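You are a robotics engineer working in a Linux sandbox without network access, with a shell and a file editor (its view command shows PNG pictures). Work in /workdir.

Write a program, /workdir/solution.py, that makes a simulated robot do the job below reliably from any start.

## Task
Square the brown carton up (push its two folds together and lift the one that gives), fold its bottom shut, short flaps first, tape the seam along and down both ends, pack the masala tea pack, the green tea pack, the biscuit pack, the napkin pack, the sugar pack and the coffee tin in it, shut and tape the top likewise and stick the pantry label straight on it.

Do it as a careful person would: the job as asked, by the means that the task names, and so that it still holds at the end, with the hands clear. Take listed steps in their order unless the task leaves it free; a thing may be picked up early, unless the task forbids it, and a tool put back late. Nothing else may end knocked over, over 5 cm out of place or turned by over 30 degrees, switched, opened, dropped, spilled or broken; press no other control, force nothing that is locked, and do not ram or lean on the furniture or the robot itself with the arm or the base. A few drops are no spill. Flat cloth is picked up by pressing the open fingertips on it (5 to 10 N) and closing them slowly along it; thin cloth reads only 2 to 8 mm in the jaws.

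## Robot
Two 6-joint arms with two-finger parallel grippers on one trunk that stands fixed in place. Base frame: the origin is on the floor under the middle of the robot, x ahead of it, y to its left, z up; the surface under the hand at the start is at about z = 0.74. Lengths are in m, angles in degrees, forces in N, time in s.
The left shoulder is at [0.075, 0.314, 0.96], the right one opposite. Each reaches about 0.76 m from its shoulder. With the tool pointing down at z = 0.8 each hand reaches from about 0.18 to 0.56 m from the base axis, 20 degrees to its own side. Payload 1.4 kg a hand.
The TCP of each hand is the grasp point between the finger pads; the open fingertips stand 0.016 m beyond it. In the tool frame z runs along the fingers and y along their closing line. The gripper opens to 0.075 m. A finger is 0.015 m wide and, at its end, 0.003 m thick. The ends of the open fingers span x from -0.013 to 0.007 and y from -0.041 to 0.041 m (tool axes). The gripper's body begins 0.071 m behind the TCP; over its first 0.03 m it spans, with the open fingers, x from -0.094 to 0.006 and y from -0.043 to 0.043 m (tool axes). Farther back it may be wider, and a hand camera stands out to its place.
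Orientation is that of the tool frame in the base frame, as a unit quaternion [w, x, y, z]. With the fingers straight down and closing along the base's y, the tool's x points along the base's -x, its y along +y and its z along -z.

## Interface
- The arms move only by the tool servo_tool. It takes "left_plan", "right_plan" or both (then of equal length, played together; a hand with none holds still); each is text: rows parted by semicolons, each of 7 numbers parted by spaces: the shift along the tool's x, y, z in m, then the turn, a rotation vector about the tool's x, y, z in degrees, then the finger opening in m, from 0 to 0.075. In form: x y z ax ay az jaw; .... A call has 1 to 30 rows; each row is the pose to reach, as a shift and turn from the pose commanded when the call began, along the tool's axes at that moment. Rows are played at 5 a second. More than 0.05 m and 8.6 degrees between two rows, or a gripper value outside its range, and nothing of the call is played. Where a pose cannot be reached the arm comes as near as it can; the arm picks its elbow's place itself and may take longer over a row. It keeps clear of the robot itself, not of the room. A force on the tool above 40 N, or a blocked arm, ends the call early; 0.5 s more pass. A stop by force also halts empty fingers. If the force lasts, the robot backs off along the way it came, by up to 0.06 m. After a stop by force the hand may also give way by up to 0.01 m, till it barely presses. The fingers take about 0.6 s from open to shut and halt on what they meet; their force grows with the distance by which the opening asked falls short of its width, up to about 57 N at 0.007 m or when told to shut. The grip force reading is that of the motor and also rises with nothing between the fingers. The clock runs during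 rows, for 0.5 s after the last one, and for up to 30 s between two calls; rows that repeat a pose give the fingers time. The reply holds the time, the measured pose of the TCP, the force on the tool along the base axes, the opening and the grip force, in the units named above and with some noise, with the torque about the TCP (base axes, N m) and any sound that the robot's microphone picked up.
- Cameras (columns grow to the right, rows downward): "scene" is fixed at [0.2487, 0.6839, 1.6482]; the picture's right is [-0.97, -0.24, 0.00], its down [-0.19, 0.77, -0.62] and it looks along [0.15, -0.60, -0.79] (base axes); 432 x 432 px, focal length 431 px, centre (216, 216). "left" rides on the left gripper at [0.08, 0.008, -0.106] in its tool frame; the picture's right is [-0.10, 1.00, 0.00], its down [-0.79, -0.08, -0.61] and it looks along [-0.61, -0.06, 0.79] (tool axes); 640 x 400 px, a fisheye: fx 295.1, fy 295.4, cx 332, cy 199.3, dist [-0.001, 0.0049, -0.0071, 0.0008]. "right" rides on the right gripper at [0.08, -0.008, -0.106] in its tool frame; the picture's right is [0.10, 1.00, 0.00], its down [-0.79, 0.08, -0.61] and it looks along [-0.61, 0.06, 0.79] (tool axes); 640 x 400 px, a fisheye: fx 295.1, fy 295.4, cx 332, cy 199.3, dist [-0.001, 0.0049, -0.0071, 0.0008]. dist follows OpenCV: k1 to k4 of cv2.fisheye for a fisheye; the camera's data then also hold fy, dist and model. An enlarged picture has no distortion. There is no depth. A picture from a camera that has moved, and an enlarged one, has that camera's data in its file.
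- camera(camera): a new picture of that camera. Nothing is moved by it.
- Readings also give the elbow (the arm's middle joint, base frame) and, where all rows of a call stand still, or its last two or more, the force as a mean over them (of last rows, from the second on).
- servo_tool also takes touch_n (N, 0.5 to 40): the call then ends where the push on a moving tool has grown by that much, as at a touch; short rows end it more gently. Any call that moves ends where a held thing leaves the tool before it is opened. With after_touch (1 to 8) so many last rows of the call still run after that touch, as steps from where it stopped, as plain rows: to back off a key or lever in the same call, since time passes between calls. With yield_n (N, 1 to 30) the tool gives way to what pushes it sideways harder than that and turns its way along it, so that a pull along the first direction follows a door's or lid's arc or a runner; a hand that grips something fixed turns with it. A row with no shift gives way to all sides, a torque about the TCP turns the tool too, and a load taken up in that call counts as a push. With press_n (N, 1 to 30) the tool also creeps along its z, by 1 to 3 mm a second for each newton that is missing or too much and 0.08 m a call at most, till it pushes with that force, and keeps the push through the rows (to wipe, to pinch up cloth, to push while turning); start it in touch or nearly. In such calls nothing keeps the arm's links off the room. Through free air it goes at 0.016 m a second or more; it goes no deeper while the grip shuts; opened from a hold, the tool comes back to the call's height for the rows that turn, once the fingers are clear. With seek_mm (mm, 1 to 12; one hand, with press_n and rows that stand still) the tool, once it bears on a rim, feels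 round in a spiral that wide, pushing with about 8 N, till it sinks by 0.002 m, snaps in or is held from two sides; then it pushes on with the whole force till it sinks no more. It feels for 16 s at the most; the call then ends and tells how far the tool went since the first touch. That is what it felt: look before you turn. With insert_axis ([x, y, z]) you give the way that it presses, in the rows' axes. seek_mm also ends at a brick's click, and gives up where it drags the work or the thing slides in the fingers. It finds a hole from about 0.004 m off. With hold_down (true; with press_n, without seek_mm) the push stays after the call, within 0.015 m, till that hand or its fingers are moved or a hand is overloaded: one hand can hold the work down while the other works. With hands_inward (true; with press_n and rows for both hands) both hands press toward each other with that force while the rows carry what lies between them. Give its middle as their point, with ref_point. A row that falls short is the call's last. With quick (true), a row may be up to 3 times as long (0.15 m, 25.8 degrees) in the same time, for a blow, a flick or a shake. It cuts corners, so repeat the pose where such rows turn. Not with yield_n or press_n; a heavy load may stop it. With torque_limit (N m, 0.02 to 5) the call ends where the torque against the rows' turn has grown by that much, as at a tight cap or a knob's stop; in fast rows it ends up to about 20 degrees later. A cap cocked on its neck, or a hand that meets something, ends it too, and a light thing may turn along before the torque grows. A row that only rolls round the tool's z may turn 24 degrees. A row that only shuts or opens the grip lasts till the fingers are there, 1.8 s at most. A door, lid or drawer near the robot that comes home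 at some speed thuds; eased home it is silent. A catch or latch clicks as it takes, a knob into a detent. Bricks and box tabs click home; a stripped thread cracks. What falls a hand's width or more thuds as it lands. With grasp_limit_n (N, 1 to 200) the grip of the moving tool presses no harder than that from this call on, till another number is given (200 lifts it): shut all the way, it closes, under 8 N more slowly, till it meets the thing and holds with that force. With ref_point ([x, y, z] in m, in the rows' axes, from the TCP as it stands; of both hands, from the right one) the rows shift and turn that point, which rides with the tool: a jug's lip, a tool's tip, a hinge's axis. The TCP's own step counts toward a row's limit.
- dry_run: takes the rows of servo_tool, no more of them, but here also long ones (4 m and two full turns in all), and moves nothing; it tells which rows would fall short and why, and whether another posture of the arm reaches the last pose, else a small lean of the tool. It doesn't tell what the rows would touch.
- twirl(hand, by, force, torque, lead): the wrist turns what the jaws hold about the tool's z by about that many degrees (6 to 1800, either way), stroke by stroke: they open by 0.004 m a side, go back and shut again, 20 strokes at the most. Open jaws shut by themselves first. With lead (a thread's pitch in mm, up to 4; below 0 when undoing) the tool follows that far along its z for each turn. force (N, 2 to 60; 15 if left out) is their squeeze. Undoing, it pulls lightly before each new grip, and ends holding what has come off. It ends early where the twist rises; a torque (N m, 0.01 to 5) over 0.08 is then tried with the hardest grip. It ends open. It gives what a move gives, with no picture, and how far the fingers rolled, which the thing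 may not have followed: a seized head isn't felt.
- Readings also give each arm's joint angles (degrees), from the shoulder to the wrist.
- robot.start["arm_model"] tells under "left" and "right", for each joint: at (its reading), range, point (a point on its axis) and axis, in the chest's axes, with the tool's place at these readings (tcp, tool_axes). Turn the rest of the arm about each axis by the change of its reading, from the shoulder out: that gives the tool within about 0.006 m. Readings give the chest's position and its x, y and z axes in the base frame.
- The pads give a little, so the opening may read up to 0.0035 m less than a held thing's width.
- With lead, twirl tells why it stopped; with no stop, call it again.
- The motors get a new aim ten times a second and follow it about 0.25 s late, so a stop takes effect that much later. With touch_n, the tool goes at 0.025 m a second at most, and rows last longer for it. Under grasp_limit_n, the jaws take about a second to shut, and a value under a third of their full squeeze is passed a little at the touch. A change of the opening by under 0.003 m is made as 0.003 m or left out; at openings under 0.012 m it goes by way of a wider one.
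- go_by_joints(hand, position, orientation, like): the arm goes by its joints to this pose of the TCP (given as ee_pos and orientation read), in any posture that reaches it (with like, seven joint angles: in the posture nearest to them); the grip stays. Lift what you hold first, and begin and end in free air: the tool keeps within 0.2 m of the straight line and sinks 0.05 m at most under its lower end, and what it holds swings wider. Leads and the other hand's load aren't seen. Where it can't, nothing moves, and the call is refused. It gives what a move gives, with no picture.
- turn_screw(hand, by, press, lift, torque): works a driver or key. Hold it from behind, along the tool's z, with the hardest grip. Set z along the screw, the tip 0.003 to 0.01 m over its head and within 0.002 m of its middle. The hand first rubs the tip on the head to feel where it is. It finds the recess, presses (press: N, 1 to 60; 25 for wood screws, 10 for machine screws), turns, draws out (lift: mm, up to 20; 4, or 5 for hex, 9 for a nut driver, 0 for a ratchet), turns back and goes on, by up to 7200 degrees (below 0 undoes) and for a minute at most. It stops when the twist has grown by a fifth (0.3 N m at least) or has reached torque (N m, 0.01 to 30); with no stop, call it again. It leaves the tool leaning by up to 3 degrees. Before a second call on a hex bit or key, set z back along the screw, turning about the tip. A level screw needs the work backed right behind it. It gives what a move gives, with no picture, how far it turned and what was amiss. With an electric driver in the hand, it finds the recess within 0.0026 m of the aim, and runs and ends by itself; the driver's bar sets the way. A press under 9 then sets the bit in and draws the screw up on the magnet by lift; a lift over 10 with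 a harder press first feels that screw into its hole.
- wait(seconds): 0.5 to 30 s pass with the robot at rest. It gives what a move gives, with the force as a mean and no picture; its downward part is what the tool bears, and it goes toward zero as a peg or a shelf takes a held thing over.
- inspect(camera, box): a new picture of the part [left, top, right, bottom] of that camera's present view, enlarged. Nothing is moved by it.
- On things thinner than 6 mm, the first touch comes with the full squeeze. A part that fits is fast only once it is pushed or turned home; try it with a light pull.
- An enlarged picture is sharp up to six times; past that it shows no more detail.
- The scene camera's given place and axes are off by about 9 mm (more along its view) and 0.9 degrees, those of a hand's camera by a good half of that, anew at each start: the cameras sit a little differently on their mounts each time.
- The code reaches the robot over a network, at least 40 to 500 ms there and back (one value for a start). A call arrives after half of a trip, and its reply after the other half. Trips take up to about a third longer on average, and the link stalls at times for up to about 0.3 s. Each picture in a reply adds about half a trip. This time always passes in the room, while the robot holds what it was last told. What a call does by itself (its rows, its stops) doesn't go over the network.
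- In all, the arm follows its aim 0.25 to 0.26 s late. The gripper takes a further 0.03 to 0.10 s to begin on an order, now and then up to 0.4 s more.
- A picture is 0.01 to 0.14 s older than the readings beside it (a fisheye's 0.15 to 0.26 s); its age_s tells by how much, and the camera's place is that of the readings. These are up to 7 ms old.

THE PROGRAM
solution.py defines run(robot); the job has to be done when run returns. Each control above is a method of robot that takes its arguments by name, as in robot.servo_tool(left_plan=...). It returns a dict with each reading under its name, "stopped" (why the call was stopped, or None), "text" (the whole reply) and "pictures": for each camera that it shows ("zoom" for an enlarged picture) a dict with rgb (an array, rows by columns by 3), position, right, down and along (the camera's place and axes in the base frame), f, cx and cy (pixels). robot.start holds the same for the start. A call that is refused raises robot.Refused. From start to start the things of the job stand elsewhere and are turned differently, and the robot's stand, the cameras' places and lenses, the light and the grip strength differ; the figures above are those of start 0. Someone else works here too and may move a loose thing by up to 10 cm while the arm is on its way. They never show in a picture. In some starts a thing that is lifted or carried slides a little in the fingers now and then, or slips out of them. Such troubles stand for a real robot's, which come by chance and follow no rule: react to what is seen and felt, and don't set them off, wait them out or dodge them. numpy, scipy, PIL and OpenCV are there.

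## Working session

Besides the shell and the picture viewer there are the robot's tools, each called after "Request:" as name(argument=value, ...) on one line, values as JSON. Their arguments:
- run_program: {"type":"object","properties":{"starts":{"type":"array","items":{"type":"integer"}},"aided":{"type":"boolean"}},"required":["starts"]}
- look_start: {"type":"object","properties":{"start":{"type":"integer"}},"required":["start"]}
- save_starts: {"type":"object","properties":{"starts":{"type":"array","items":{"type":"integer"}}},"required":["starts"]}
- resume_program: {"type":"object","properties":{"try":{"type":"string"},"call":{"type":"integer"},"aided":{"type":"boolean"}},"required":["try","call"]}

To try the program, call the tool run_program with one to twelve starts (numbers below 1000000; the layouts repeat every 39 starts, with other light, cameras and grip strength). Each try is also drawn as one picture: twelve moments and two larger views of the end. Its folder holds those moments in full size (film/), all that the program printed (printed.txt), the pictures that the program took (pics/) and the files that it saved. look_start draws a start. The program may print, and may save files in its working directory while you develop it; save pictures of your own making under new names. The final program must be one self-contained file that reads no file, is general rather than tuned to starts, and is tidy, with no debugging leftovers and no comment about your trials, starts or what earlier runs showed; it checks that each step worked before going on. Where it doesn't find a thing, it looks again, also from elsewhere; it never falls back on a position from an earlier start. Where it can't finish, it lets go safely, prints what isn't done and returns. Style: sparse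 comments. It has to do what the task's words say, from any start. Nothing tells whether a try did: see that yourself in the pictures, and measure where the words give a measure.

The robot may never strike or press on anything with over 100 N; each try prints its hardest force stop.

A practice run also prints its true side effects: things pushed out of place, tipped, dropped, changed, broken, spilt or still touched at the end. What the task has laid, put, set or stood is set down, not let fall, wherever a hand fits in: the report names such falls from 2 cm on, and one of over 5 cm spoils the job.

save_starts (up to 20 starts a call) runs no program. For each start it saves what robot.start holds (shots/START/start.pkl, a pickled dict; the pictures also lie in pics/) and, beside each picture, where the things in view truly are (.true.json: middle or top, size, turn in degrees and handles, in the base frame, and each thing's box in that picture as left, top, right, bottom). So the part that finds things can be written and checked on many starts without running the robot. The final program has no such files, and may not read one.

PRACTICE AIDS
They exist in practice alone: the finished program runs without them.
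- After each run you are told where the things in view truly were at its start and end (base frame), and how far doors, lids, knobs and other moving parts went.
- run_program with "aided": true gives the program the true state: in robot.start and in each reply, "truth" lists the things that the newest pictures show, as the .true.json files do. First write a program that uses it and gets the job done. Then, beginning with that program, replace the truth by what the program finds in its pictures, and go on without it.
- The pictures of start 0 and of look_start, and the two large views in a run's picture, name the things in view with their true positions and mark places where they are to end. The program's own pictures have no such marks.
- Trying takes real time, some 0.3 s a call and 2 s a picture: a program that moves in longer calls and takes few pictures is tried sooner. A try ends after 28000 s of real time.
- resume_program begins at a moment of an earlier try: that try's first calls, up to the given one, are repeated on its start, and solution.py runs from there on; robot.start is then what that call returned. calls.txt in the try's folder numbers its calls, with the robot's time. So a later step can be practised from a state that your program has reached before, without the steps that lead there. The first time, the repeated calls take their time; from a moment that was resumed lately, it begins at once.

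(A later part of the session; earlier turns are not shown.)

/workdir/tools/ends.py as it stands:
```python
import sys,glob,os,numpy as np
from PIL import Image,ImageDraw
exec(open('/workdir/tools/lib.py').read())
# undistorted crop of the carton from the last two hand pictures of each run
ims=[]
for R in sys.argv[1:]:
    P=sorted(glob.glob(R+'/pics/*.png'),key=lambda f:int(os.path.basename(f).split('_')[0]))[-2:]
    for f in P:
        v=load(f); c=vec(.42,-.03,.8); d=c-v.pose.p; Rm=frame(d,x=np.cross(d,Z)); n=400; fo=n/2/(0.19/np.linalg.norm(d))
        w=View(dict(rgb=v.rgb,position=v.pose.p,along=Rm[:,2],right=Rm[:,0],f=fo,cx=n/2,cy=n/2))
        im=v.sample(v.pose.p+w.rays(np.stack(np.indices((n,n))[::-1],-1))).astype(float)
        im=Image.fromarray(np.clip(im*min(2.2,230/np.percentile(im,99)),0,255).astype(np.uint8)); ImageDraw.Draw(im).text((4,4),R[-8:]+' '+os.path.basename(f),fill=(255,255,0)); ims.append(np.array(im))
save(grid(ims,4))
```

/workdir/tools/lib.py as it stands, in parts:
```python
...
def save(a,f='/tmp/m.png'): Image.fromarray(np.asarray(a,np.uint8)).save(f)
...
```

Request:
run_program(starts=[478,479,480,481,482,483,484,485])

```text
start 478: the program ran to its end; ended at 2274 s after 1055 calls; force stops 0; side effects: none; picture: runs/134_start478/film.png
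truly, at the start (base frame, m): brown carton middle [0.431, 0.026, 0.742], turned -84.0 degrees; masala tea pack middle [0.333, 0.241, 0.76], turned -155.0 degrees; brown carton inside top [0.387, 0.021, 0.828], turned -84.0 degrees; green tea pack middle [0.387, 0.368, 0.76], turned 157.0 degrees; biscuit pack middle [0.561, 0.259, 0.755], turned -157.0 degrees; napkin pack middle [0.624, 0.136, 0.753], turned 24.0 degrees; sugar pack middle [0.541, 0.391, 0.757], turned 139.0 degrees; coffee tin middle [0.429, 0.255, 0.76], turned -93.0 degrees; pantry label middle [0.713, -0.186, 0.815], turned -98.0 degrees; brown carton front bottom flap middle [0.338, 0.016, 0.742], turned to 0.0 degrees (shut 90.0, open 0.0); brown carton left bottom flap middle [0.338, 0.057, 0.749], turned to 0.0 degrees (shut 90.0, open 0.0); brown carton back bottom flap middle [0.355, -0.153, 0.752], turned to 0.0 degrees (shut 90.0, open 0.0); brown carton left wall middle [0.427, 0.066, 0.749], turned to 2.0 degrees (shut 90.0, open 0.0); brown carton right bottom flap middle [0.363, -0.192, 0.745], turned to -0.0 degrees (shut 90.0, open 0.0); fuse carrier middle [0.343, 0.8, 0.765], turned 180.0 degrees; brown carton back wall middle [0.448, -0.143, 0.752], turned to 178.0 degrees (shut 90.0, open 0.0)
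truly, at the end (base frame, m): brown carton middle [0.475, -0.033, 0.792], turned -88.0 degrees; napkin pack middle [0.337, -0.081, 0.76], turned -81.0 degrees; pantry label middle [0.428, -0.039, 0.845], turned 1.0 degrees; red tape gun middle [0.549, -0.44, 0.769], turned 8.0 degrees; brown carton right wall middle [0.392, -0.164, 0.792], turned to 89.2 degrees (shut 90.0, open 0.0); brown carton right top flap middle [0.39, -0.12, 0.839], turned to 90.0 degrees (shut 90.0, open 0.0); fuse carrier middle [0.343, 0.8, 0.765], turned 180.0 degrees; parts board middle [0.343, 0.8, 0.757], turned -90.0 degrees; brown carton left wall middle [0.384, 0.09, 0.792], turned to 89.2 degrees (shut 90.0, open 0.0); brown carton left top flap middle [0.386, 0.047, 0.839], turned to 90.0 degrees (shut 90.0, open 0.0)
truly, parts that move: brown carton front bottom flap turns from 90 (shut) to 0 (open) degrees: 0 at the start, -1.6 to 90.3 on the way, 90 at the end; brown carton left bottom flap turns from 90 (shut) to 0 (open) degrees: 0 at the start, 0 to 149.2 on the way, 89.7 at the end; brown carton back bottom flap turns from 90 (shut) to 0 (open) degrees: 0 at the start, -13.7 to 90.3 on the way, 90 at the end; brown carton left wall turns from 90 (shut) to 0 (open) degrees: 2 at the start, 2 to 104.9 on the way, 89.2 at the end; brown carton right bottom flap turns from 90 (shut) to 0 (open) degrees: -0 at the start, -0 to 146 on the way, 89.7 at the end; brown carton back wall turns from 90 (shut) to 0 (open) degrees: 178 at the start, 45 to 178 on the way, 90.8 at the end; brown carton right wall turns from 90 (shut) to 0 (open) degrees: 2 at the start, 2 to 135 on the way, 89.2 at the end; brown carton left top flap turns from 90 (shut) to 0 (open) degrees: 0 at the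 start, 0 to 123.1 on the way, 90 at the end
The carton is packed, taped and labelled.

start 479: the program ran to its end; ended at 2302 s after 991 calls; force stops 0; side effects: none; picture: runs/134_start479/film.png
truly, at the start (base frame, m): brown carton middle [0.435, -0.064, 0.742], turned -98.0 degrees; masala tea pack middle [0.378, 0.163, 0.76], turned -174.0 degrees; brown carton inside top [0.391, -0.058, 0.828], turned -98.0 degrees; green tea pack middle [0.338, 0.254, 0.76], turned 90.0 degrees; biscuit pack middle [0.541, 0.187, 0.755], turned -149.0 degrees; napkin pack middle [0.436, 0.326, 0.753], turned -118.0 degrees; sugar pack middle [0.593, 0.292, 0.757], turned 30.0 degrees; coffee tin middle [0.648, 0.158, 0.76], turned 36.0 degrees; pantry label middle [0.701, -0.228, 0.815], turned -87.0 degrees; brown carton front bottom flap middle [0.342, -0.051, 0.742], turned to 0.0 degrees (shut 90.0, open 0.0); brown carton left bottom flap middle [0.352, -0.012, 0.749], turned to 0.0 degrees (shut 90.0, open 0.0); brown carton back bottom flap middle [0.32, -0.22, 0.752], turned to 0.0 degrees (shut 90.0, open 0.0); brown carton left wall middle [0.441, -0.024, 0.749], turned to 2.0 degrees (shut 90.0, open 0.0); brown carton back wall middle [0.413, -0.232, 0.752], turned to 178.0 degrees (shut 90.0, open 0.0); brown carton front top flap middle [0.528, -0.076, 0.742], turned to 0.0 degrees (shut 90.0, open 0.0); brown carton left top flap middle [0.53, -0.036, 0.749], turned to 0.0 degrees (shut 90.0, open 0.0)
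truly, at the end (base frame, m): brown carton middle [0.46, -0.025, 0.792], turned -86.0 degrees; pantry label middle [0.418, -0.033, 0.845], turned 5.0 degrees; red tape gun middle [0.494, -0.467, 0.769], turned -5.0 degrees; brown carton right wall middle [0.382, -0.158, 0.792], turned to 89.7 degrees (shut 90.0, open 0.0); brown carton right top flap middle [0.379, -0.115, 0.839], turned to 90.0 degrees (shut 90.0, open 0.0); brown carton left wall middle [0.364, 0.095, 0.792], turned to 89.7 degrees (shut 90.0, open 0.0); brown carton right bottom flap middle [0.379, -0.115, 0.745], turned to 89.7 degrees (shut 90.0, open 0.0); brown carton left top flap middle [0.367, 0.052, 0.839], turned to 90.0 degrees (shut 90.0, open 0.0)
truly, parts that move: brown carton front bottom flap turns from 90 (shut) to 0 (open) degrees: 0 at the start, 0 to 90.3 on the way, 90 at the end; brown carton left bottom flap turns from 90 (shut) to 0 (open) degrees: 0 at the start, 0 to 150.4 on the way, 89.7 at the end; brown carton back bottom flap turns from 90 (shut) to 0 (open) degrees: 0 at the start, -12.8 to 90.4 on the way, 90 at the end; brown carton left wall turns from 90 (shut) to 0 (open) degrees: 2 at the start, 2 to 135 on the way, 89.7 at the end; brown carton back wall turns from 90 (shut) to 0 (open) degrees: 178 at the start, 45 to 178 on the way, 90.3 at the end; brown carton front top flap turns from 90 (shut) to 0 (open) degrees: 0 at the start, 0 to 90.3 on the way, 90.2 at the end; brown carton left top flap turns from 90 (shut) to 0 (open) degrees: 0 at the start, 0 to 122.2 on the way, 90 at the end; brown carton back top flap turns from 90 (shut) to 0 (open) degrees: 0 at the start, -8.1 to 90.3 on the way, 89.9 at the end
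The carton is packed, taped and labelled.

start 480: the program ran to its end; ended at 110 s after 60 calls; force stops 0; side effects: none; picture: runs/134_start480/film.png
truly, at the start (base frame, m): brown carton middle [0.442, -0.033, 0.742], turned -90.0 degrees; masala tea pack middle [0.581, 0.172, 0.76], turned -20.0 degrees; brown carton inside top [0.397, -0.034, 0.828], turned -90.0 degrees; green tea pack middle [0.514, 0.313, 0.76], turned -167.0 degrees; biscuit pack middle [0.449, 0.175, 0.755], turned 110.0 degrees; napkin pack middle [0.376, 0.38, 0.753], turned -74.0 degrees; sugar pack middle [0.645, 0.05, 0.757], turned -71.0 degrees; coffee tin middle [0.522, 0.407, 0.76], turned 108.0 degrees; pantry label middle [0.647, -0.272, 0.815], turned -83.0 degrees; red tape gun middle [0.441, -0.437, 0.769], turned 7.0 degrees; brown carton right bottom flap middle [0.353, -0.244, 0.745], turned to -0.0 degrees (shut 90.0, open 0.0); brown carton left bottom flap middle [0.351, 0.006, 0.749], turned to 0.0 degrees (shut 90.0, open 0.0); brown carton left wall middle [0.441, 0.007, 0.749], turned to 2.0 degrees (shut 90.0, open 0.0); brown carton back bottom flap middle [0.349, -0.204, 0.752], turned to 0.0 degrees (shut 90.0, open 0.0); brown carton front bottom flap middle [0.348, -0.034, 0.742], turned to 0.0 degrees (shut 90.0, open 0.0); brown carton right wall middle [0.443, -0.244, 0.745], turned to 2.0 degrees (shut 90.0, open 0.0)
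truly, at the end (base frame, m): brown carton middle [0.442, -0.033, 0.742], turned -90.0 degrees; masala tea pack middle [0.581, 0.172, 0.76], turned -20.0 degrees; brown carton inside top [0.397, -0.034, 0.828], turned -90.0 degrees; green tea pack middle [0.514, 0.313, 0.76], turned -167.0 degrees; biscuit pack middle [0.449, 0.175, 0.755], turned 110.0 degrees; napkin pack middle [0.376, 0.38, 0.753], turned -74.0 degrees; sugar pack middle [0.645, 0.05, 0.757], turned -71.0 degrees; coffee tin middle [0.522, 0.407, 0.76], turned 108.0 degrees; pantry label middle [0.647, -0.272, 0.815], turned -83.0 degrees; red tape gun middle [0.441, -0.437, 0.769], turned 7.0 degrees; brown carton right bottom flap middle [0.353, -0.244, 0.745], turned to -0.0 degrees (shut 90.0, open 0.0); brown carton right wall middle [0.443, -0.244, 0.745], turned to 2.0 degrees (shut 90.0, open 0.0); brown carton back bottom flap middle [0.349, -0.204, 0.752], turned to 0.0 degrees (shut 90.0, open 0.0); brown carton back wall middle [0.443, -0.203, 0.752], turned to 178.0 degrees (shut 90.0, open 0.0); brown carton right top flap middle [0.533, -0.243, 0.745], turned to -0.0 degrees (shut 90.0, open 0.0); fuse carrier middle [0.343, 0.8, 0.765], turned 180.0 degrees
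truly, parts that move: brown carton right bottom flap turns from 90 (shut) to 0 (open) degrees: -0 at the start, -0 to -0 on the way, -0 at the end; brown carton left bottom flap turns from 90 (shut) to 0 (open) degrees: 0 at the start, 0 to 0 on the way, 0 at the end; brown carton left wall turns from 90 (shut) to 0 (open) degrees: 2 at the start, 2 to 2 on the way, 2 at the end; brown carton back bottom flap turns from 90 (shut) to 0 (open) degrees: 0 at the start, 0 to 0 on the way, 0 at the end; brown carton front bottom flap turns from 90 (shut) to 0 (open) degrees: 0 at the start, 0 to 0 on the way, 0 at the end; brown carton right wall turns from 90 (shut) to 0 (open) degrees: 2 at the start, 2 to 2 on the way, 2 at the end; brown carton back wall turns from 90 (shut) to 0 (open) degrees: 178 at the start, 178 to 178 on the way, 178 at the end; brown carton back top flap turns from 90 (shut) to 0 (open) degrees: 0 at the start, 0 to 0 on the way, 0 at the end
Stopped: the carton was not found. Not done: make room, square the carton up, stand it on end, fold the short bottom flaps, fold the long bottom flaps, tape the bottom from one end, turn the carton round, tape the bottom from the other end, lay the carton on its side, stand it on its bottom, pack the goods, fold the short top flaps, fold the long top flaps, tape the top from one end, turn the carton round again, tape the top from the other end, put the tape gun back, stick the label on, take the hands away.

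start 481: the program ran to its end; ended at 2463 s after 1064 calls; force stops 0; side effects: none; picture: runs/134_start481/film.png
truly, at the start (base frame, m): brown carton middle [0.455, -0.083, 0.742], turned -84.0 degrees; masala tea pack middle [0.703, 0.291, 0.76], turned -98.0 degrees; brown carton inside top [0.411, -0.088, 0.828], turned -84.0 degrees; green tea pack middle [0.384, 0.272, 0.76], turned 132.0 degrees; biscuit pack middle [0.489, 0.191, 0.755], turned -109.0 degrees; napkin pack middle [0.495, 0.339, 0.753], turned -122.0 degrees; sugar pack middle [0.613, 0.148, 0.757], turned 62.0 degrees; coffee tin middle [0.669, 0.035, 0.76], turned 151.0 degrees; pantry label middle [0.773, -0.291, 0.815], turned -87.0 degrees; brown carton left bottom flap middle [0.361, -0.053, 0.749], turned to 0.0 degrees (shut 90.0, open 0.0); brown carton front bottom flap middle [0.362, -0.093, 0.742], turned to 0.0 degrees (shut 90.0, open 0.0); brown carton left wall middle [0.45, -0.043, 0.749], turned to 2.0 degrees (shut 90.0, open 0.0); brown carton back bottom flap middle [0.381, -0.262, 0.752], turned to 0.0 degrees (shut 90.0, open 0.0); brown carton left top flap middle [0.54, -0.033, 0.749], turned to 0.0 degrees (shut 90.0, open 0.0); brown carton back wall middle [0.474, -0.252, 0.752], turned to 178.0 degrees (shut 90.0, open 0.0); brown carton front top flap middle [0.548, -0.072, 0.742], turned to 0.0 degrees (shut 90.0, open 0.0)
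truly, at the end (base frame, m): brown carton middle [0.503, -0.02, 0.792], turned -85.0 degrees; pantry label middle [0.461, -0.038, 0.845], turned 5.0 degrees; red tape gun middle [0.516, -0.465, 0.769], turned 30.0 degrees; brown carton right wall middle [0.429, -0.154, 0.792], turned to 90.0 degrees (shut 90.0, open 0.0); parts board middle [0.393, 0.75, 0.757], turned -90.0 degrees; brown carton right top flap middle [0.425, -0.111, 0.839], turned to 90.0 degrees (shut 90.0, open 0.0); brown carton left wall middle [0.404, 0.098, 0.792], turned to 90.0 degrees (shut 90.0, open 0.0); brown carton left top flap middle [0.409, 0.055, 0.839], turned to 90.0 degrees (shut 90.0, open 0.0)
truly, parts that move: brown carton left bottom flap turns from 90 (shut) to 0 (open) degrees: 0 at the start, 0 to 150.8 on the way, 89.7 at the end; brown carton front bottom flap turns from 90 (shut) to 0 (open) degrees: 0 at the start, -1.9 to 90.3 on the way, 90 at the end; brown carton left wall turns from 90 (shut) to 0 (open) degrees: 2 at the start, 2 to 135 on the way, 90 at the end; brown carton back bottom flap turns from 90 (shut) to 0 (open) degrees: 0 at the start, -11.4 to 90.3 on the way, 90 at the end; brown carton left top flap turns from 90 (shut) to 0 (open) degrees: 0 at the start, 0 to 123.3 on the way, 90 at the end; brown carton back wall turns from 90 (shut) to 0 (open) degrees: 178 at the start, 45 to 178 on the way, 90 at the end; brown carton front top flap turns from 90 (shut) to 0 (open) degrees: 0 at the start, -0.1 to 90.3 on the way, 90.2 at the end; brown carton back top flap turns from 90 (shut) to 0 (open) degrees: 0 at the start, -8.8 to 90.3 on the way, 89.8 at the end
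The carton is packed, taped and labelled.

start 482: the program ran to its end; ended at 2557 s after 1031 calls; force stops 0; side effects: none; picture: runs/134_start482/film.png
truly, at the start (base frame, m): brown carton middle [0.431, -0.153, 0.742], turned -90.0 degrees; masala tea pack middle [0.431, 0.099, 0.76], turned -131.0 degrees; brown carton inside top [0.387, -0.153, 0.828], turned -90.0 degrees; green tea pack middle [0.251, 0.258, 0.76], turned -149.0 degrees; biscuit pack middle [0.354, 0.212, 0.755], turned 80.0 degrees; napkin pack middle [0.561, 0.27, 0.753], turned 152.0 degrees; sugar pack middle [0.61, 0.129, 0.757], turned 112.0 degrees; coffee tin middle [0.458, 0.271, 0.76], turned 141.0 degrees; pantry label middle [0.653, -0.341, 0.815], turned -76.0 degrees; brown carton left bottom flap middle [0.341, -0.112, 0.749], turned to 0.0 degrees (shut 90.0, open 0.0); brown carton front bottom flap middle [0.337, -0.153, 0.742], turned to 0.0 degrees (shut 90.0, open 0.0); brown carton left wall middle [0.431, -0.113, 0.749], turned to 2.0 degrees (shut 90.0, open 0.0); brown carton back bottom flap middle [0.336, -0.322, 0.752], turned to 0.0 degrees (shut 90.0, open 0.0); brown carton left top flap middle [0.521, -0.114, 0.749], turned to 0.0 degrees (shut 90.0, open 0.0); brown carton back wall middle [0.43, -0.323, 0.752], turned to 178.0 degrees (shut 90.0, open 0.0); brown carton front top flap middle [0.525, -0.154, 0.742], turned to 0.0 degrees (shut 90.0, open 0.0)
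truly, at the end (base frame, m): brown carton middle [0.454, -0.021, 0.792], turned -86.0 degrees; pantry label middle [0.41, -0.032, 0.845], turned 5.0 degrees; red tape gun middle [0.478, -0.555, 0.769], turned -2.0 degrees; fuse carrier middle [0.293, 0.7, 0.765], turned 180.0 degrees; parts board middle [0.293, 0.7, 0.757], turned -90.0 degrees; cover plate middle [0.453, 0.695, 0.753], turned -90.0 degrees; brown carton right wall middle [0.377, -0.154, 0.792], turned to 89.6 degrees (shut 90.0, open 0.0); brown carton right top flap middle [0.374, -0.111, 0.839], turned to 89.9 degrees (shut 90.0, open 0.0); brown carton left wall middle [0.358, 0.099, 0.792], turned to 89.6 degrees (shut 90.0, open 0.0); brown carton right bottom flap middle [0.374, -0.111, 0.745], turned to 89.7 degrees (shut 90.0, open 0.0); brown carton left top flap middle [0.362, 0.055, 0.839], turned to 89.9 degrees (shut 90.0, open 0.0); label feeder middle [0.678, -0.335, 0.777], turned -76.0 degrees
truly, parts that move: brown carton left bottom flap turns from 90 (shut) to 0 (open) degrees: 0 at the start, 0 to 150.6 on the way, 89.7 at the end; brown carton front bottom flap turns from 90 (shut) to 0 (open) degrees: 0 at the start, -1.6 to 90.3 on the way, 90 at the end; brown carton left wall turns from 90 (shut) to 0 (open) degrees: 2 at the start, 2 to 104.3 on the way, 89.6 at the end; brown carton back bottom flap turns from 90 (shut) to 0 (open) degrees: 0 at the start, -12.7 to 90.4 on the way, 90 at the end; brown carton left top flap turns from 90 (shut) to 0 (open) degrees: 0 at the start, 0 to 122.5 on the way, 89.9 at the end; brown carton back wall turns from 90 (shut) to 0 (open) degrees: 178 at the start, 45 to 178 on the way, 90.4 at the end; brown carton front top flap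 turns from 90 (shut) to 0 (open) degrees: 0 at the start, -0.4 to 90.3 on the way, 90.2 at the end; brown carton right bottom flap turns from 90 (shut) to 0 (open) degrees: -0 at the start, -0 to 147.8 on the way, 89.7 at the end
The carton is packed, taped and labelled.

start 483: the program ran to its end; ended at 2433 s after 1025 calls; force stops 0; side effects: none; picture: runs/134_start483/film.png
truly, at the start (base frame, m): brown carton middle [0.36, 0.033, 0.742], turned -81.0 degrees; masala tea pack middle [0.467, 0.22, 0.76], turned 15.0 degrees; brown carton inside top [0.316, 0.026, 0.828], turned -81.0 degrees; green tea pack middle [0.282, 0.297, 0.76], turned -121.0 degrees; biscuit pack middle [0.562, 0.074, 0.755], turned -89.0 degrees; napkin pack middle [0.374, 0.374, 0.753], turned -96.0 degrees; sugar pack middle [0.589, 0.287, 0.757], turned 135.0 degrees; coffee tin middle [0.477, 0.315, 0.76], turned -147.0 degrees; pantry label middle [0.633, -0.195, 0.815], turned -90.0 degrees; red tape gun middle [0.402, -0.391, 0.769], turned 10.0 degrees; brown carton right bottom flap middle [0.305, -0.189, 0.745], turned to -0.0 degrees (shut 90.0, open 0.0); brown carton right wall middle [0.393, -0.175, 0.745], turned to 2.0 degrees (shut 90.0, open 0.0); brown carton back bottom flap middle [0.294, -0.15, 0.752], turned to 0.0 degrees (shut 90.0, open 0.0); brown carton back wall middle [0.387, -0.135, 0.752], turned to 178.0 degrees (shut 90.0, open 0.0); brown carton back top flap middle [0.48, -0.12, 0.752], turned to 0.0 degrees (shut 90.0, open 0.0); fuse carrier middle [0.293, 0.85, 0.765], turned 180.0 degrees
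truly, at the end (base frame, m): brown carton middle [0.446, -0.025, 0.792], turned -84.0 degrees; pantry label middle [0.406, -0.038, 0.845], turned 7.0 degrees; red tape gun middle [0.401, -0.397, 0.769], turned 10.0 degrees; brown carton right wall middle [0.373, -0.16, 0.792], turned to 89.9 degrees (shut 90.0, open 0.0); brown carton right top flap middle [0.369, -0.117, 0.839], turned to 89.9 degrees (shut 90.0, open 0.0); brown carton left wall middle [0.345, 0.092, 0.792], turned to 89.9 degrees (shut 90.0, open 0.0); brown carton right bottom flap middle [0.369, -0.117, 0.745], turned to 89.7 degrees (shut 90.0, open 0.0); brown carton left top flap middle [0.35, 0.049, 0.839], turned to 89.9 degrees (shut 90.0, open 0.0)
truly, parts that move: brown carton right bottom flap turns from 90 (shut) to 0 (open) degrees: -0 at the start, -0 to 147.8 on the way, 89.7 at the end; brown carton right wall turns from 90 (shut) to 0 (open) degrees: 2 at the start, 2 to 93.7 on the way, 89.9 at the end; brown carton back bottom flap turns from 90 (shut) to 0 (open) degrees: 0 at the start, -13.2 to 90.3 on the way, 90 at the end; brown carton back wall turns from 90 (shut) to 0 (open) degrees: 178 at the start, 45 to 178 on the way, 90.1 at the end; brown carton back top flap turns from 90 (shut) to 0 (open) degrees: 0 at the start, -9 to 90.3 on the way, 89.7 at the end; brown carton left bottom flap turns from 90 (shut) to 0 (open) degrees: 0 at the start, 0 to 149.2 on the way, 89.7 at the end; brown carton front bottom flap turns from 90 (shut) to 0 (open) degrees: 0 at the start, -2.3 to 90.3 on the way, 90 at the end; brown carton left wall turns from 90 (shut) to 0 (open) degrees: 2 at the start, 2 to 135 on the way, 89.9 at the end
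The carton is packed, taped and labelled.

start 484: the program ran to its end; ended at 2413 s after 1103 calls; force stops 0; side effects: none; picture: runs/134_start484/film.png
truly, at the start (base frame, m): brown carton middle [0.441, -0.103, 0.742], turned -68.0 degrees; masala tea pack middle [0.487, 0.119, 0.76], turned 18.0 degrees; brown carton inside top [0.399, -0.12, 0.828], turned -68.0 degrees; green tea pack middle [0.468, 0.336, 0.76], turned -132.0 degrees; biscuit pack middle [0.639, -0.062, 0.755], turned 135.0 degrees; napkin pack middle [0.35, 0.173, 0.753], turned -71.0 degrees; sugar pack middle [0.611, 0.214, 0.757], turned 65.0 degrees; coffee tin middle [0.612, 0.074, 0.76], turned -30.0 degrees; pantry label middle [0.71, -0.305, 0.815], turned -93.0 degrees; brown carton left bottom flap middle [0.342, -0.101, 0.749], turned to 0.0 degrees (shut 90.0, open 0.0); brown carton front bottom flap middle [0.354, -0.139, 0.742], turned to 0.0 degrees (shut 90.0, open 0.0); brown carton left wall middle [0.425, -0.066, 0.749], turned to 2.0 degrees (shut 90.0, open 0.0); brown carton back bottom flap middle [0.419, -0.296, 0.752], turned to 0.0 degrees (shut 90.0, open 0.0); brown carton back wall middle [0.505, -0.26, 0.752], turned to 178.0 degrees (shut 90.0, open 0.0); brown carton left top flap middle [0.508, -0.032, 0.749], turned to 0.0 degrees (shut 90.0, open 0.0); brown carton front top flap middle [0.527, -0.068, 0.742], turned to 0.0 degrees (shut 90.0, open 0.0)
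truly, at the end (base frame, m): brown carton middle [0.463, -0.022, 0.792], turned -86.0 degrees; pantry label middle [0.418, -0.036, 0.845], turned 4.0 degrees; red tape gun middle [0.481, -0.537, 0.769], turned 13.0 degrees; fuse carrier middle [0.343, 0.75, 0.765], turned 180.0 degrees; brown carton right wall middle [0.386, -0.155, 0.792], turned to 90.1 degrees (shut 90.0, open 0.0); parts board middle [0.343, 0.75, 0.757], turned -90.0 degrees; brown carton right top flap middle [0.383, -0.112, 0.839], turned to 89.9 degrees (shut 90.0, open 0.0); cover plate middle [0.503, 0.745, 0.753], turned -90.0 degrees; brown carton left wall middle [0.367, 0.098, 0.792], turned to 90.1 degrees (shut 90.0, open 0.0); brown carton right bottom flap middle [0.383, -0.112, 0.745], turned to 89.7 degrees (shut 90.0, open 0.0); brown carton left top flap middle [0.37, 0.055, 0.839], turned to 89.9 degrees (shut 90.0, open 0.0)
truly, parts that move: brown carton left bottom flap turns from 90 (shut) to 0 (open) degrees: 0 at the start, 0 to 149.8 on the way, 89.7 at the end; brown carton front bottom flap turns from 90 (shut) to 0 (open) degrees: 0 at the start, -2 to 90.3 on the way, 90 at the end; brown carton left wall turns from 90 (shut) to 0 (open) degrees: 2 at the start, 2 to 135 on the way, 90.1 at the end; brown carton back bottom flap turns from 90 (shut) to 0 (open) degrees: 0 at the start, -12.3 to 90.3 on the way, 90 at the end; brown carton back wall turns from 90 (shut) to 0 (open) degrees: 178 at the start, 45 to 178 on the way, 89.9 at the end; brown carton left top flap turns from 90 (shut) to 0 (open) degrees: 0 at the start, 0 to 122.3 on the way, 89.9 at the end; brown carton front top flap turns from 90 (shut) to 0 (open) degrees: 0 at the start, -0.5 to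 90.3 on the way, 90.2 at the end; brown carton back top flap turns from 90 (shut) to 0 (open) degrees: 0 at the start, -10.4 to 90.3 on the way, 89.8 at the end
The carton is packed, taped and labelled.

start 485: the program ran to its end; ended at 2287 s after 1061 calls; force stops 0; side effects: none; picture: runs/134_start485/film.png
truly, at the start (base frame, m): brown carton middle [0.483, -0.12, 0.742], turned -90.0 degrees; masala tea pack middle [0.335, 0.069, 0.76], turned -130.0 degrees; brown carton inside top [0.438, -0.12, 0.828], turned -90.0 degrees; green tea pack middle [0.342, 0.235, 0.76], turned 76.0 degrees; biscuit pack middle [0.671, 0.259, 0.755], turned 13.0 degrees; napkin pack middle [0.525, 0.204, 0.753], turned 17.0 degrees; sugar pack middle [0.645, 0.032, 0.757], turned 2.0 degrees; coffee tin middle [0.717, 0.179, 0.76], turned 111.0 degrees; pantry label middle [0.733, -0.345, 0.815], turned -90.0 degrees; brown carton front bottom flap middle [0.389, -0.12, 0.742], turned to 0.0 degrees (shut 90.0, open 0.0); brown carton left bottom flap middle [0.393, -0.08, 0.749], turned to 0.0 degrees (shut 90.0, open 0.0); brown carton back bottom flap middle [0.389, -0.29, 0.752], turned to 0.0 degrees (shut 90.0, open 0.0); brown carton left wall middle [0.483, -0.08, 0.749], turned to 2.0 degrees (shut 90.0, open 0.0); brown carton right bottom flap middle [0.393, -0.33, 0.745], turned to -0.0 degrees (shut 90.0, open 0.0); fuse carrier middle [0.393, 0.7, 0.765], turned 180.0 degrees; parts board middle [0.393, 0.7, 0.757], turned -90.0 degrees
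truly, at the end (base frame, m): brown carton middle [0.489, -0.024, 0.792], turned -85.0 degrees; pantry label middle [0.444, -0.038, 0.845], turned 5.0 degrees; red tape gun middle [0.51, -0.542, 0.769], turned 11.0 degrees; fuse carrier middle [0.393, 0.7, 0.765], turned 180.0 degrees; parts board middle [0.393, 0.7, 0.757], turned -90.0 degrees; brown carton right wall middle [0.412, -0.157, 0.792], turned to 90.2 degrees (shut 90.0, open 0.0); brown carton right top flap middle [0.409, -0.114, 0.839], turned to 90.0 degrees (shut 90.0, open 0.0); cover plate middle [0.553, 0.695, 0.753], turned -90.0 degrees; brown carton left wall middle [0.392, 0.095, 0.792], turned to 90.2 degrees (shut 90.0, open 0.0); brown carton right bottom flap middle [0.409, -0.114, 0.745], turned to 89.7 degrees (shut 90.0, open 0.0); brown carton left top flap middle [0.395, 0.052, 0.839], turned to 90.0 degrees (shut 90.0, open 0.0)
truly, parts that move: brown carton front bottom flap turns from 90 (shut) to 0 (open) degrees: 0 at the start, -2.4 to 90.3 on the way, 90 at the end; brown carton left bottom flap turns from 90 (shut) to 0 (open) degrees: 0 at the start, 0 to 149.6 on the way, 89.7 at the end; brown carton back bottom flap turns from 90 (shut) to 0 (open) degrees: 0 at the start, -13.4 to 90.3 on the way, 90 at the end; brown carton left wall turns from 90 (shut) to 0 (open) degrees: 2 at the start, 2 to 100.5 on the way, 90.2 at the end; brown carton right bottom flap turns from 90 (shut) to 0 (open) degrees: -0 at the start, -0 to 148.6 on the way, 89.7 at the end; brown carton back wall turns from 90 (shut) to 0 (open) degrees: 178 at the start, 45 to 178 on the way, 89.8 at the end; brown carton right wall turns from 90 (shut) to 0 (open) degrees: 2 at the start, 2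 to 135 on the way, 90.2 at the end; brown carton right top flap turns from 90 (shut) to 0 (open) degrees: -0 at the start, -0 to 140.6 on the way, 90 at the end
The carton is packed, taped and labelled.
```

```bash
cd /workdir && cat runs/134_start480/printed.txt | head -20; ls runs/134_start480/pics | head -60; python3 tools/ends.py runs/134_*; python3 tools/packed.py runs/134_*; cat tools/finalrun.py; grep -n "was not found" src/*.py
```

```text
Stopped: the carton was not found. Not done: make room, square the carton up, stand it on end, fold the short bottom flaps, fold the long bottom flaps, tape the bottom from one end, turn the carton round, tape the bottom from the other end, lay the carton on its side, stand it on its bottom, pack the goods, fold the short top flaps, fold the long top flaps, tape the top from one end, turn the carton round again, tape the top from the other end, put the tape gun back, stick the label on, take the hands away.
000_left.json
000_left.png
000_right.json
000_right.png
000_scene.json
000_scene.png
005_left.json
005_left.png
008_left.json
008_left.png
010_left.json
010_left.png
013_left.json
013_left.png
015_left.json
015_left.png
018_left.json
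018_left.png
020_left.json
020_left.png
023_right.json
023_right.png
025_right.json
025_right.png
027_right.json
027_right.png
030_right.json
030_right.png
032_right.json
032_right.png
035_right.json
035_right.png
037_right.json
037_right.png
043_left.json
043_left.png
045_left.json
045_left.png
047_left.json
047_left.png
050_left.json
050_left.png
052_left.json
052_left.png
055_left.json
055_left.png
057_left.json
057_left.png
060_right.json
060_right.png
062_right.json
062_right.png
064_right.json
064_right.png
067_right.json
067_right.png
069_right.json
069_right.png
072_right.json
072_right.png
exec(open('/workdir/tools/lib.py').read())
def final_rig(run):
    """offline rig and first scene of a final-build run"""
    f=f'/tmp/rig_{run}.pkl'
    if os.path.exists(f): return thaw(pickle.load(open(f,'rb')))
    class Rb: start=S0
    g=_Rig(Rb)
    P=run_pics(run)
    for h in HANDS:
        d=json.load(open(f'/workdir/runs/{run}/pics/000_{h}.json'))
    views=[hand_view(g,p,'left' if 'left' in p else 'right') for c,p in P[:14]]
    pts=calibrate(g,views); g.grey={h:table_colour([v for v in views if v.hand==h]) for h in HANDS}; g.lens={v.hand:v for v in views}
    S=Scene(g,views,pts); pickle.dump(freeze((g,S)),open(f,'wb')); return g,S
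def run_pics(run):
    R=f'/workdir/runs/{run}/'
    cams=[c for c in (l.split() for l in open(R+'calls.txt')) if c[-1] in('camera','inspect')]
    P=sorted(glob.glob(R+'pics/*.png'),key=lambda f:int(os.path.basename(f).split('_')[0])); P=[p for p in P if not os.path.basename(p).startswith('000')]
    return [(int(c[0]),p) for c,p in zip(cams,P)]
def views_at(g,run,lo,hi): return [hand_view(g,p,'left' if 'left' in os.path.basename(p) else 'right') for c,p in run_pics(run) if lo<=c<=hi]
src/f_scene.py:40:            raise Failed(f'the {name} was not found')Traceback (most recent call last):
  File "/workdir/tools/packed.py", line 16, in <module>
    im=best[1].astype(float); im=Image.fromarray(np.clip(im*min(2.5,240/np.percentile(im,99)),0,255).astype(np.uint8)); ImageDraw.Draw(im).text((4,4),R[-8:]+' '+os.path.basename(best[2]),fill=(255,255,0)); ims.append(np.array(im))
       ~~~~^^^
TypeError: 'NoneType' object is not subscriptable
```

View /workdir/runs/134_start480/film.png

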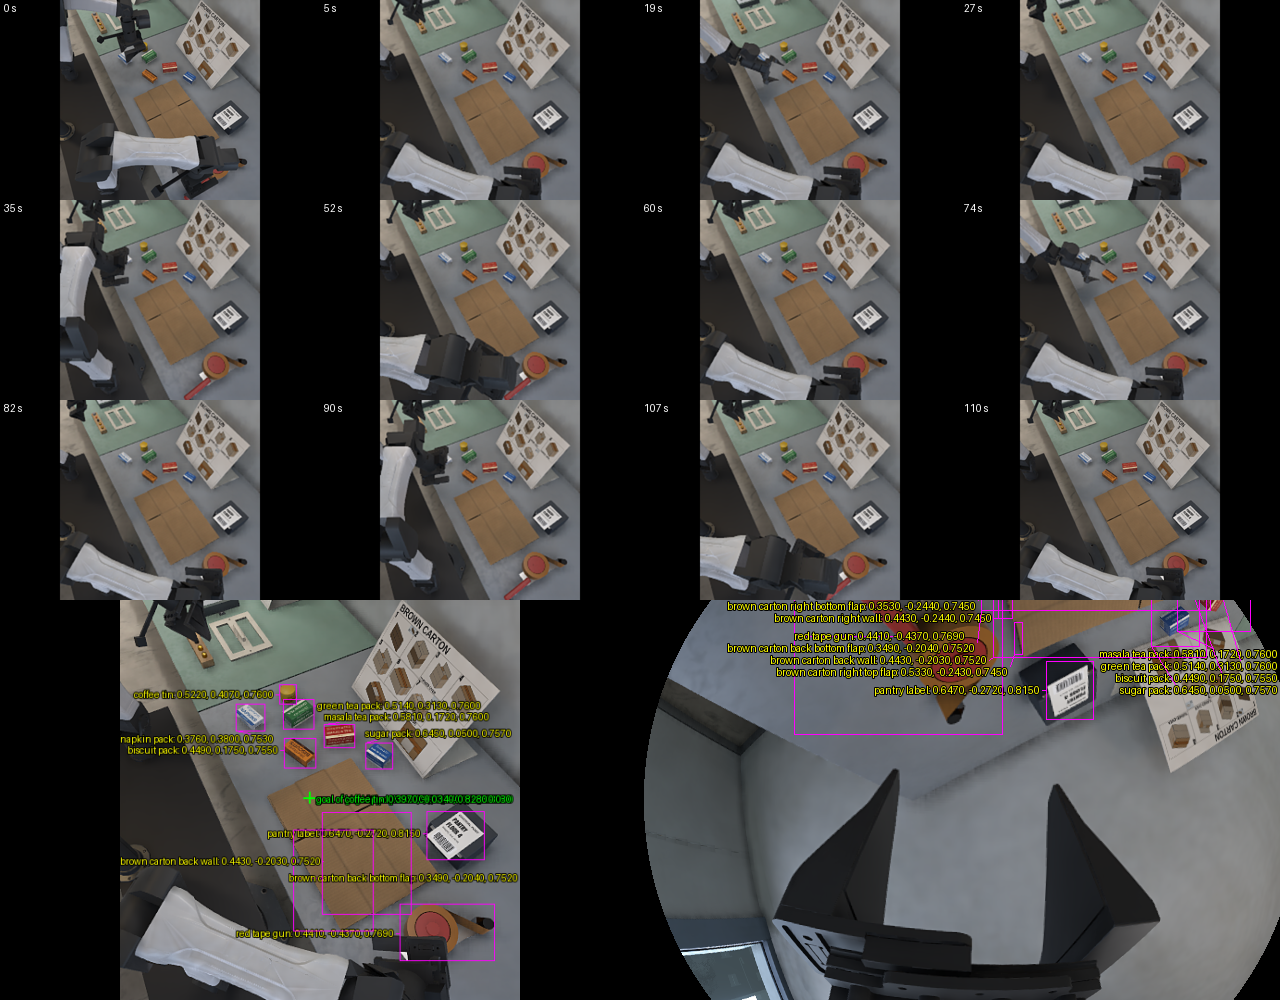

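```bash
cd /workdir && sed -n 1,110p src/f_scene.py; grep -n "def find_flat" -A45 src/d_vision.py; cat tools/lib.py | head -60
```

```text
def find_placard(points):
    """A box round the leaning board at the back, from the points seen on it."""
    points = points[(points[:, 2] > 0.79) & (points[:, 2] < 1.02) & (points[:, 0] > 0.5) & (points[:, 0] < 1.0) & (np.abs(points[:, 1] - 0.05) < 0.42)]
    if len(points) < 20:
        return []
    terms = np.c_[np.ones(len(points)), points[:, 1:] - (0, TABLE)]
    plane = least_squares(lambda c: (terms @ c - points[:, 0]) / 0.003, (np.median(points[:, 0]) - 0.06, 0, 0.4), loss='cauchy').x
    on = points[np.abs(terms @ plane - points[:, 0]) < 0.008]
    y = np.percentile(on[:, 1], (2, 98)).mean()
    foot = Pose([plane[0] + plane[1] * y, y, TABLE], frame(vec(plane[2], 0, 1), y=vec(plane[1], 1, 0)))
    return [box_of(foot, block((0, -0.225, 0), (0.1, 0.225, 0.3)))]


class Scene:
    """Where the things on the table are."""

    def __init__(self, rig, views, points):
        sight = Sight(rig, views)
        self.fixed, self.goods, self.carton, self.creased = find_placard(points), {}, None, []
        self.sheet, self.label, self.found, self.sight = None, None, None, sight
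        self.stance = dict.fromkeys(GOODS, ON_FACE)
        self.gun, self.gun_home, self.holster, self.grip = None, None, None, None
        self.sheet = self.sure('carton', find_sheet(sight))
        self.gun = self.sure('tape gun', find_gun(sight, self.boxes()))
        self.label = self.sure('label', find_label(sight))
        self.fixed.append(box_of(self.label, FEEDER))
        for name in GOODS:
            self.goods[name] = self.sure(name, find_good(sight, name, self.boxes()))
        corners = np.vstack([pose @ (CORNERS * half) for pose, half in self.boxes()[len(self.fixed):]])
        self.low, self.high = corners[:, :2].min(0), corners[:, :2].max(0)
        bare = sight.plan(TABLE, lambda p: p.table)[30:90].mean(0) > 0.5
        self.high[1] = max(y for y, ok in zip(TABLETOP[0, :, 1], bare) if y < self.high[1] + (0.16 if ok else 0.0))
        self.low[0] = max(self.low[0], 0.19, find_edge(sight) + 0.012)

    @staticmethod
    def sure(name, found):
        if found[1] < 0.5:
            raise Failed(f'the {name} was not found')
        return found[0]

    def boxes(self, *but):
        boxes = list(self.fixed) + [(pose, GOODS[name][1] / 2) for name, pose in self.goods.items() if name not in but]
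        if self.sheet is not None and 'carton' not in but:
            boxes.append(box_of(self.sheet, SHEET[0]))
        if self.carton is not None and 'carton' not in but:
            boxes += self.carton.boxes()
        if self.gun is not None and 'gun' not in but:
            boxes += [box_of(self.gun, part) for part in GUN + [GUN_HEAD]]
        if self.label is not None and 'label' not in but:
            boxes.append(box_of(self.label, LABEL))
        return boxes

    def on_sheet(self, point, margin=0.0):
        return self.sheet is not None and gap(np.r_[point[:2], TABLE, 0][None], [(box_of(self.sheet, SHEET[0])[0], vec(0.1355, 0.2115, 1))]) < -margin

    def inland(self, points):
        """How far points lie within the part of the table that is known to bear things."""
        return np.minimum(points[..., :2] - self.low, self.high - points[..., :2]).min(-1)


def heading(arm, point):
    return math.degrees(math.atan2(point[1] - arm.base[1], point[0] - arm.base[0]))


def cramped_first(rig, scene, hands):
    return sorted(hands, key=lambda hand: min(rig.arm[hand].margin(rig.cmd[hand]), 20) + 1000 * min(rig.room(hand, rig.joints(hand), scene.boxes()), 0.03))


def rest(rig, scene, *hands):
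    for hand in cramped_first(rig, scene, hands or HANDS):
        if np.linalg.norm(rig.cmd[hand].p - sided(hand, *SURVEY[-1]).p) > 0.01:
            rig.travel(hand, sided(hand, *SURVEY[-1]), scene.boxes(), jaw=OPEN if rig.load[hand] is None else None)


def meet(rig, scene, goals, jaw=0.0):
    """Both hands go to their poses, the first after the second has made way."""
    first, second = goals
    arm = rig.arm[first]
    if gap_between(arm.balls(arm.solve(goals[first])[0], rig.shape(first, OPEN)), rig.balls[second]) < 0.03:
        rest(rig, scene, second)
    for hand, goal in goals.items():
        rig.travel(hand, goal, scene.boxes(), jaw=jaw)


def vantage(rig, hand, points, boxes, normal=None):
    """A free pose from which the hand's camera has these points in view, and faces their normal if one is given."""
    arm, mount, lens, s = rig.arm[hand], rig.mount[hand], rig.lens[hand], 1 if hand == 'left' else -1
    here, options = arm.solve(rig.cmd[hand])[0], []
    for swerve, tilt, roll, far in itertools.product((0, -15, 15, -30, -45), (25, 40, 55, 70), range(-60, 61, 30), (0.3, 0.36, 0.42, 0.48)):
        aim = leaned(heading(arm, points.mean(0)) + s * swerve, tilt, s * roll)
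        pose = Pose(points.mean(0) - far * aim[:, 2] - aim @ rot(Y, 22) @ mount.p, aim @ rot(Y, 22))
        q, reach = arm.solve(pose)
        if reach > 8:
            seen = lens.sample(lens.pose @ (pose @ mount).inv() @ points[None], lens.free.astype(np.float32)).mean()
            seen += 0 if normal is None else min(-aim[:, 2] @ normal, 0.7)
            options.append((seen - 0.5 * far - abs(swerve) / 300 - np.abs(q - here).max() / 1500, q, pose))
    options.sort(key=lambda o: -o[0])
    return next((pose for _, q, pose in options if rig.room(hand, q, boxes, rig.shape(hand, OPEN)) > 0.03), sided(hand, *SURVEY[1]))


def overview(rig, scene, parts, hands=HANDS):
    """Each hand takes a picture of these shapes from its own side."""
    points = np.vstack(parts)
    for hand in cramped_first(rig, scene, hands):
        rig.travel(hand, vantage(rig, hand, points, scene.boxes()), scene.boxes(), jaw=OPEN)
    return Sight(rig, [rig.look(hand) for hand in hands])


import glob,json,sys,pickle,os
from PIL import Image
src=''.join(open(f).read() for f in sorted(glob.glob('/workdir/src/*.py')))+open('/workdir/exp/dev.py').read()+open('/workdir/exp/dev2.py').read()
exec(compile(src,'lib','exec'))
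def load(png):
    d=json.load(open(png[:-4]+'.json')); d['rgb']=np.array(Image.open(png).convert('RGB')); return View(d)
def save(a,f='/tmp/m.png'): Image.fromarray(np.asarray(a,np.uint8)).save(f)
def lastrun(): return sorted(glob.glob('/workdir/runs/*'))[-1]
def truths(s):
    T={}
    for c in ['scene','right','left']:
        for t in json.load(open(f'/workdir/shots/{s}/pics/000_{c}.true.json'))['things']: T[t['name']]=t
    return T
def start(s): return pickle.load(open(f'/workdir/shots/{s}/start.pkl','rb'))
S0=start(0)
ARM={h:Arm(S0['arm_model'][h],np.array(S0['chest position'])) for h in HANDS}
ITEMS=['masala tea pack','green tea pack','biscuit pack','napkin pack','sugar pack','coffee tin']
def carton0(s):
    T=truths(s)
    if 'brown carton' in T: c=T['brown carton']; return Pose([*c['centre'][:2],TABLE],rot(Z,c['yaw']+90))
    for n,off in (('left wall',(0,.04)),('back wall',(0,-.17))):
        t=T.get('brown carton '+n)
        if t:
            R=rot(Z,math.degrees(math.atan2(-t['axis'][1],-t['axis'][0]))); return Pose(vec(*t['centre'][:2],TABLE)-R@vec(*off,0),R)
def surveyed(run):
    """offline rig, calibrated views, seen points, truth"""
    S,pics,T=pickle.load(open(f'/workdir/runs/{run}/survey.pkl','rb'))
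    class Rb: start=S
    g=_Rig(Rb); views=[]
    for h,p,jaw in pics[:14]:
        v=View(p); v.hand,v.jaw,v.read=h,jaw,v.pose@g.given[h].inv(); views.append(g.place(v))
    f=f'/workdir/runs/{run}/calib.pkl'
    if os.path.exists(f):
        z,m,pts=pickle.load(open(f,'rb'))
        for h in HANDS: g.arm[h].zero=z[h]; g.mount[h]=Pose(*m[h])
        for v in views: g.place(v)
    else:
        pts=calibrate(g,views); pickle.dump(({h:g.arm[h].zero for h in HANDS},{h:(g.mount[h].p,g.mount[h].R) for h in HANDS},pts),open(f,'wb'))
    return g,views,pts,T
def boxlines(im,v,P,half,col=(255,0,255),k=1):
    c=np.array(list(itertools.product((-1,1),repeat=3)))*half
    for i,j in itertools.combinations(range(8),2):
        if (c[i]!=c[j]).sum()==1: cv2.polylines(im,[np.round((v.project(P@np.linspace(c[i],c[j],8))+.5)*k*8-4).astype(np.int32)],False,col,1,cv2.LINE_AA,3)
def grid(ims,cols):
    ims=list(ims)+[0*ims[0]]*(-len(ims)%cols); return np.vstack([np.hstack(ims[k:k+cols]) for k in range(0,len(ims),cols)])
import builtins; print=builtins.print
np.set_printoptions(suppress=True,linewidth=200,precision=3)
BaseRig=_Rig
def stocked(run):
    """offline rig, calibrated views, points, truth from either kind of survey"""
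    f=f'/workdir/runs/{run}/stocked.pkl'
    if os.path.exists(f): return thaw(pickle.load(open(f,'rb')))
    if os.path.exists(f'/workdir/runs/{run}/stock.pkl'):
        g,views,touches,T=thaw(pickle.load(open(f'/workdir/runs/{run}/stock.pkl','rb'))); pts=calibrate(g,views,touches)
    else:
        g,views,pts,T=surveyed(run); g.grey={h:table_colour([v for v in views if v.hand==h]) for h in HANDS}
    pickle.dump(freeze((g,views,pts,T)),open(f,'wb')); return g,views,pts,T
def hand_view(g,png,hand='left',jaw=OPEN):
    v=load(png); v.hand,v.jaw,v.read=hand,jaw,v.pose@g.given[hand].inv(); return g.place(v)
def rig_at(run,tag):
```

```bash
cd /workdir && python3 tools/packed.py $(ls -d runs/134_* | grep -v 480); python3 - <<'E'
from PIL import Image
import glob
P=sorted(glob.glob('/workdir/runs/134_start480/pics/*.png'))
P=[p for p in P if '000_' not in p][:14]
W=Image.new('RGB',(1280,800))
for i,p in enumerate(P): W.paste(Image.open(p).resize((320,200)),(i%4*320,i//4*200))
W.save('/tmp/v480.png')
E
```

```text
(no output)
```

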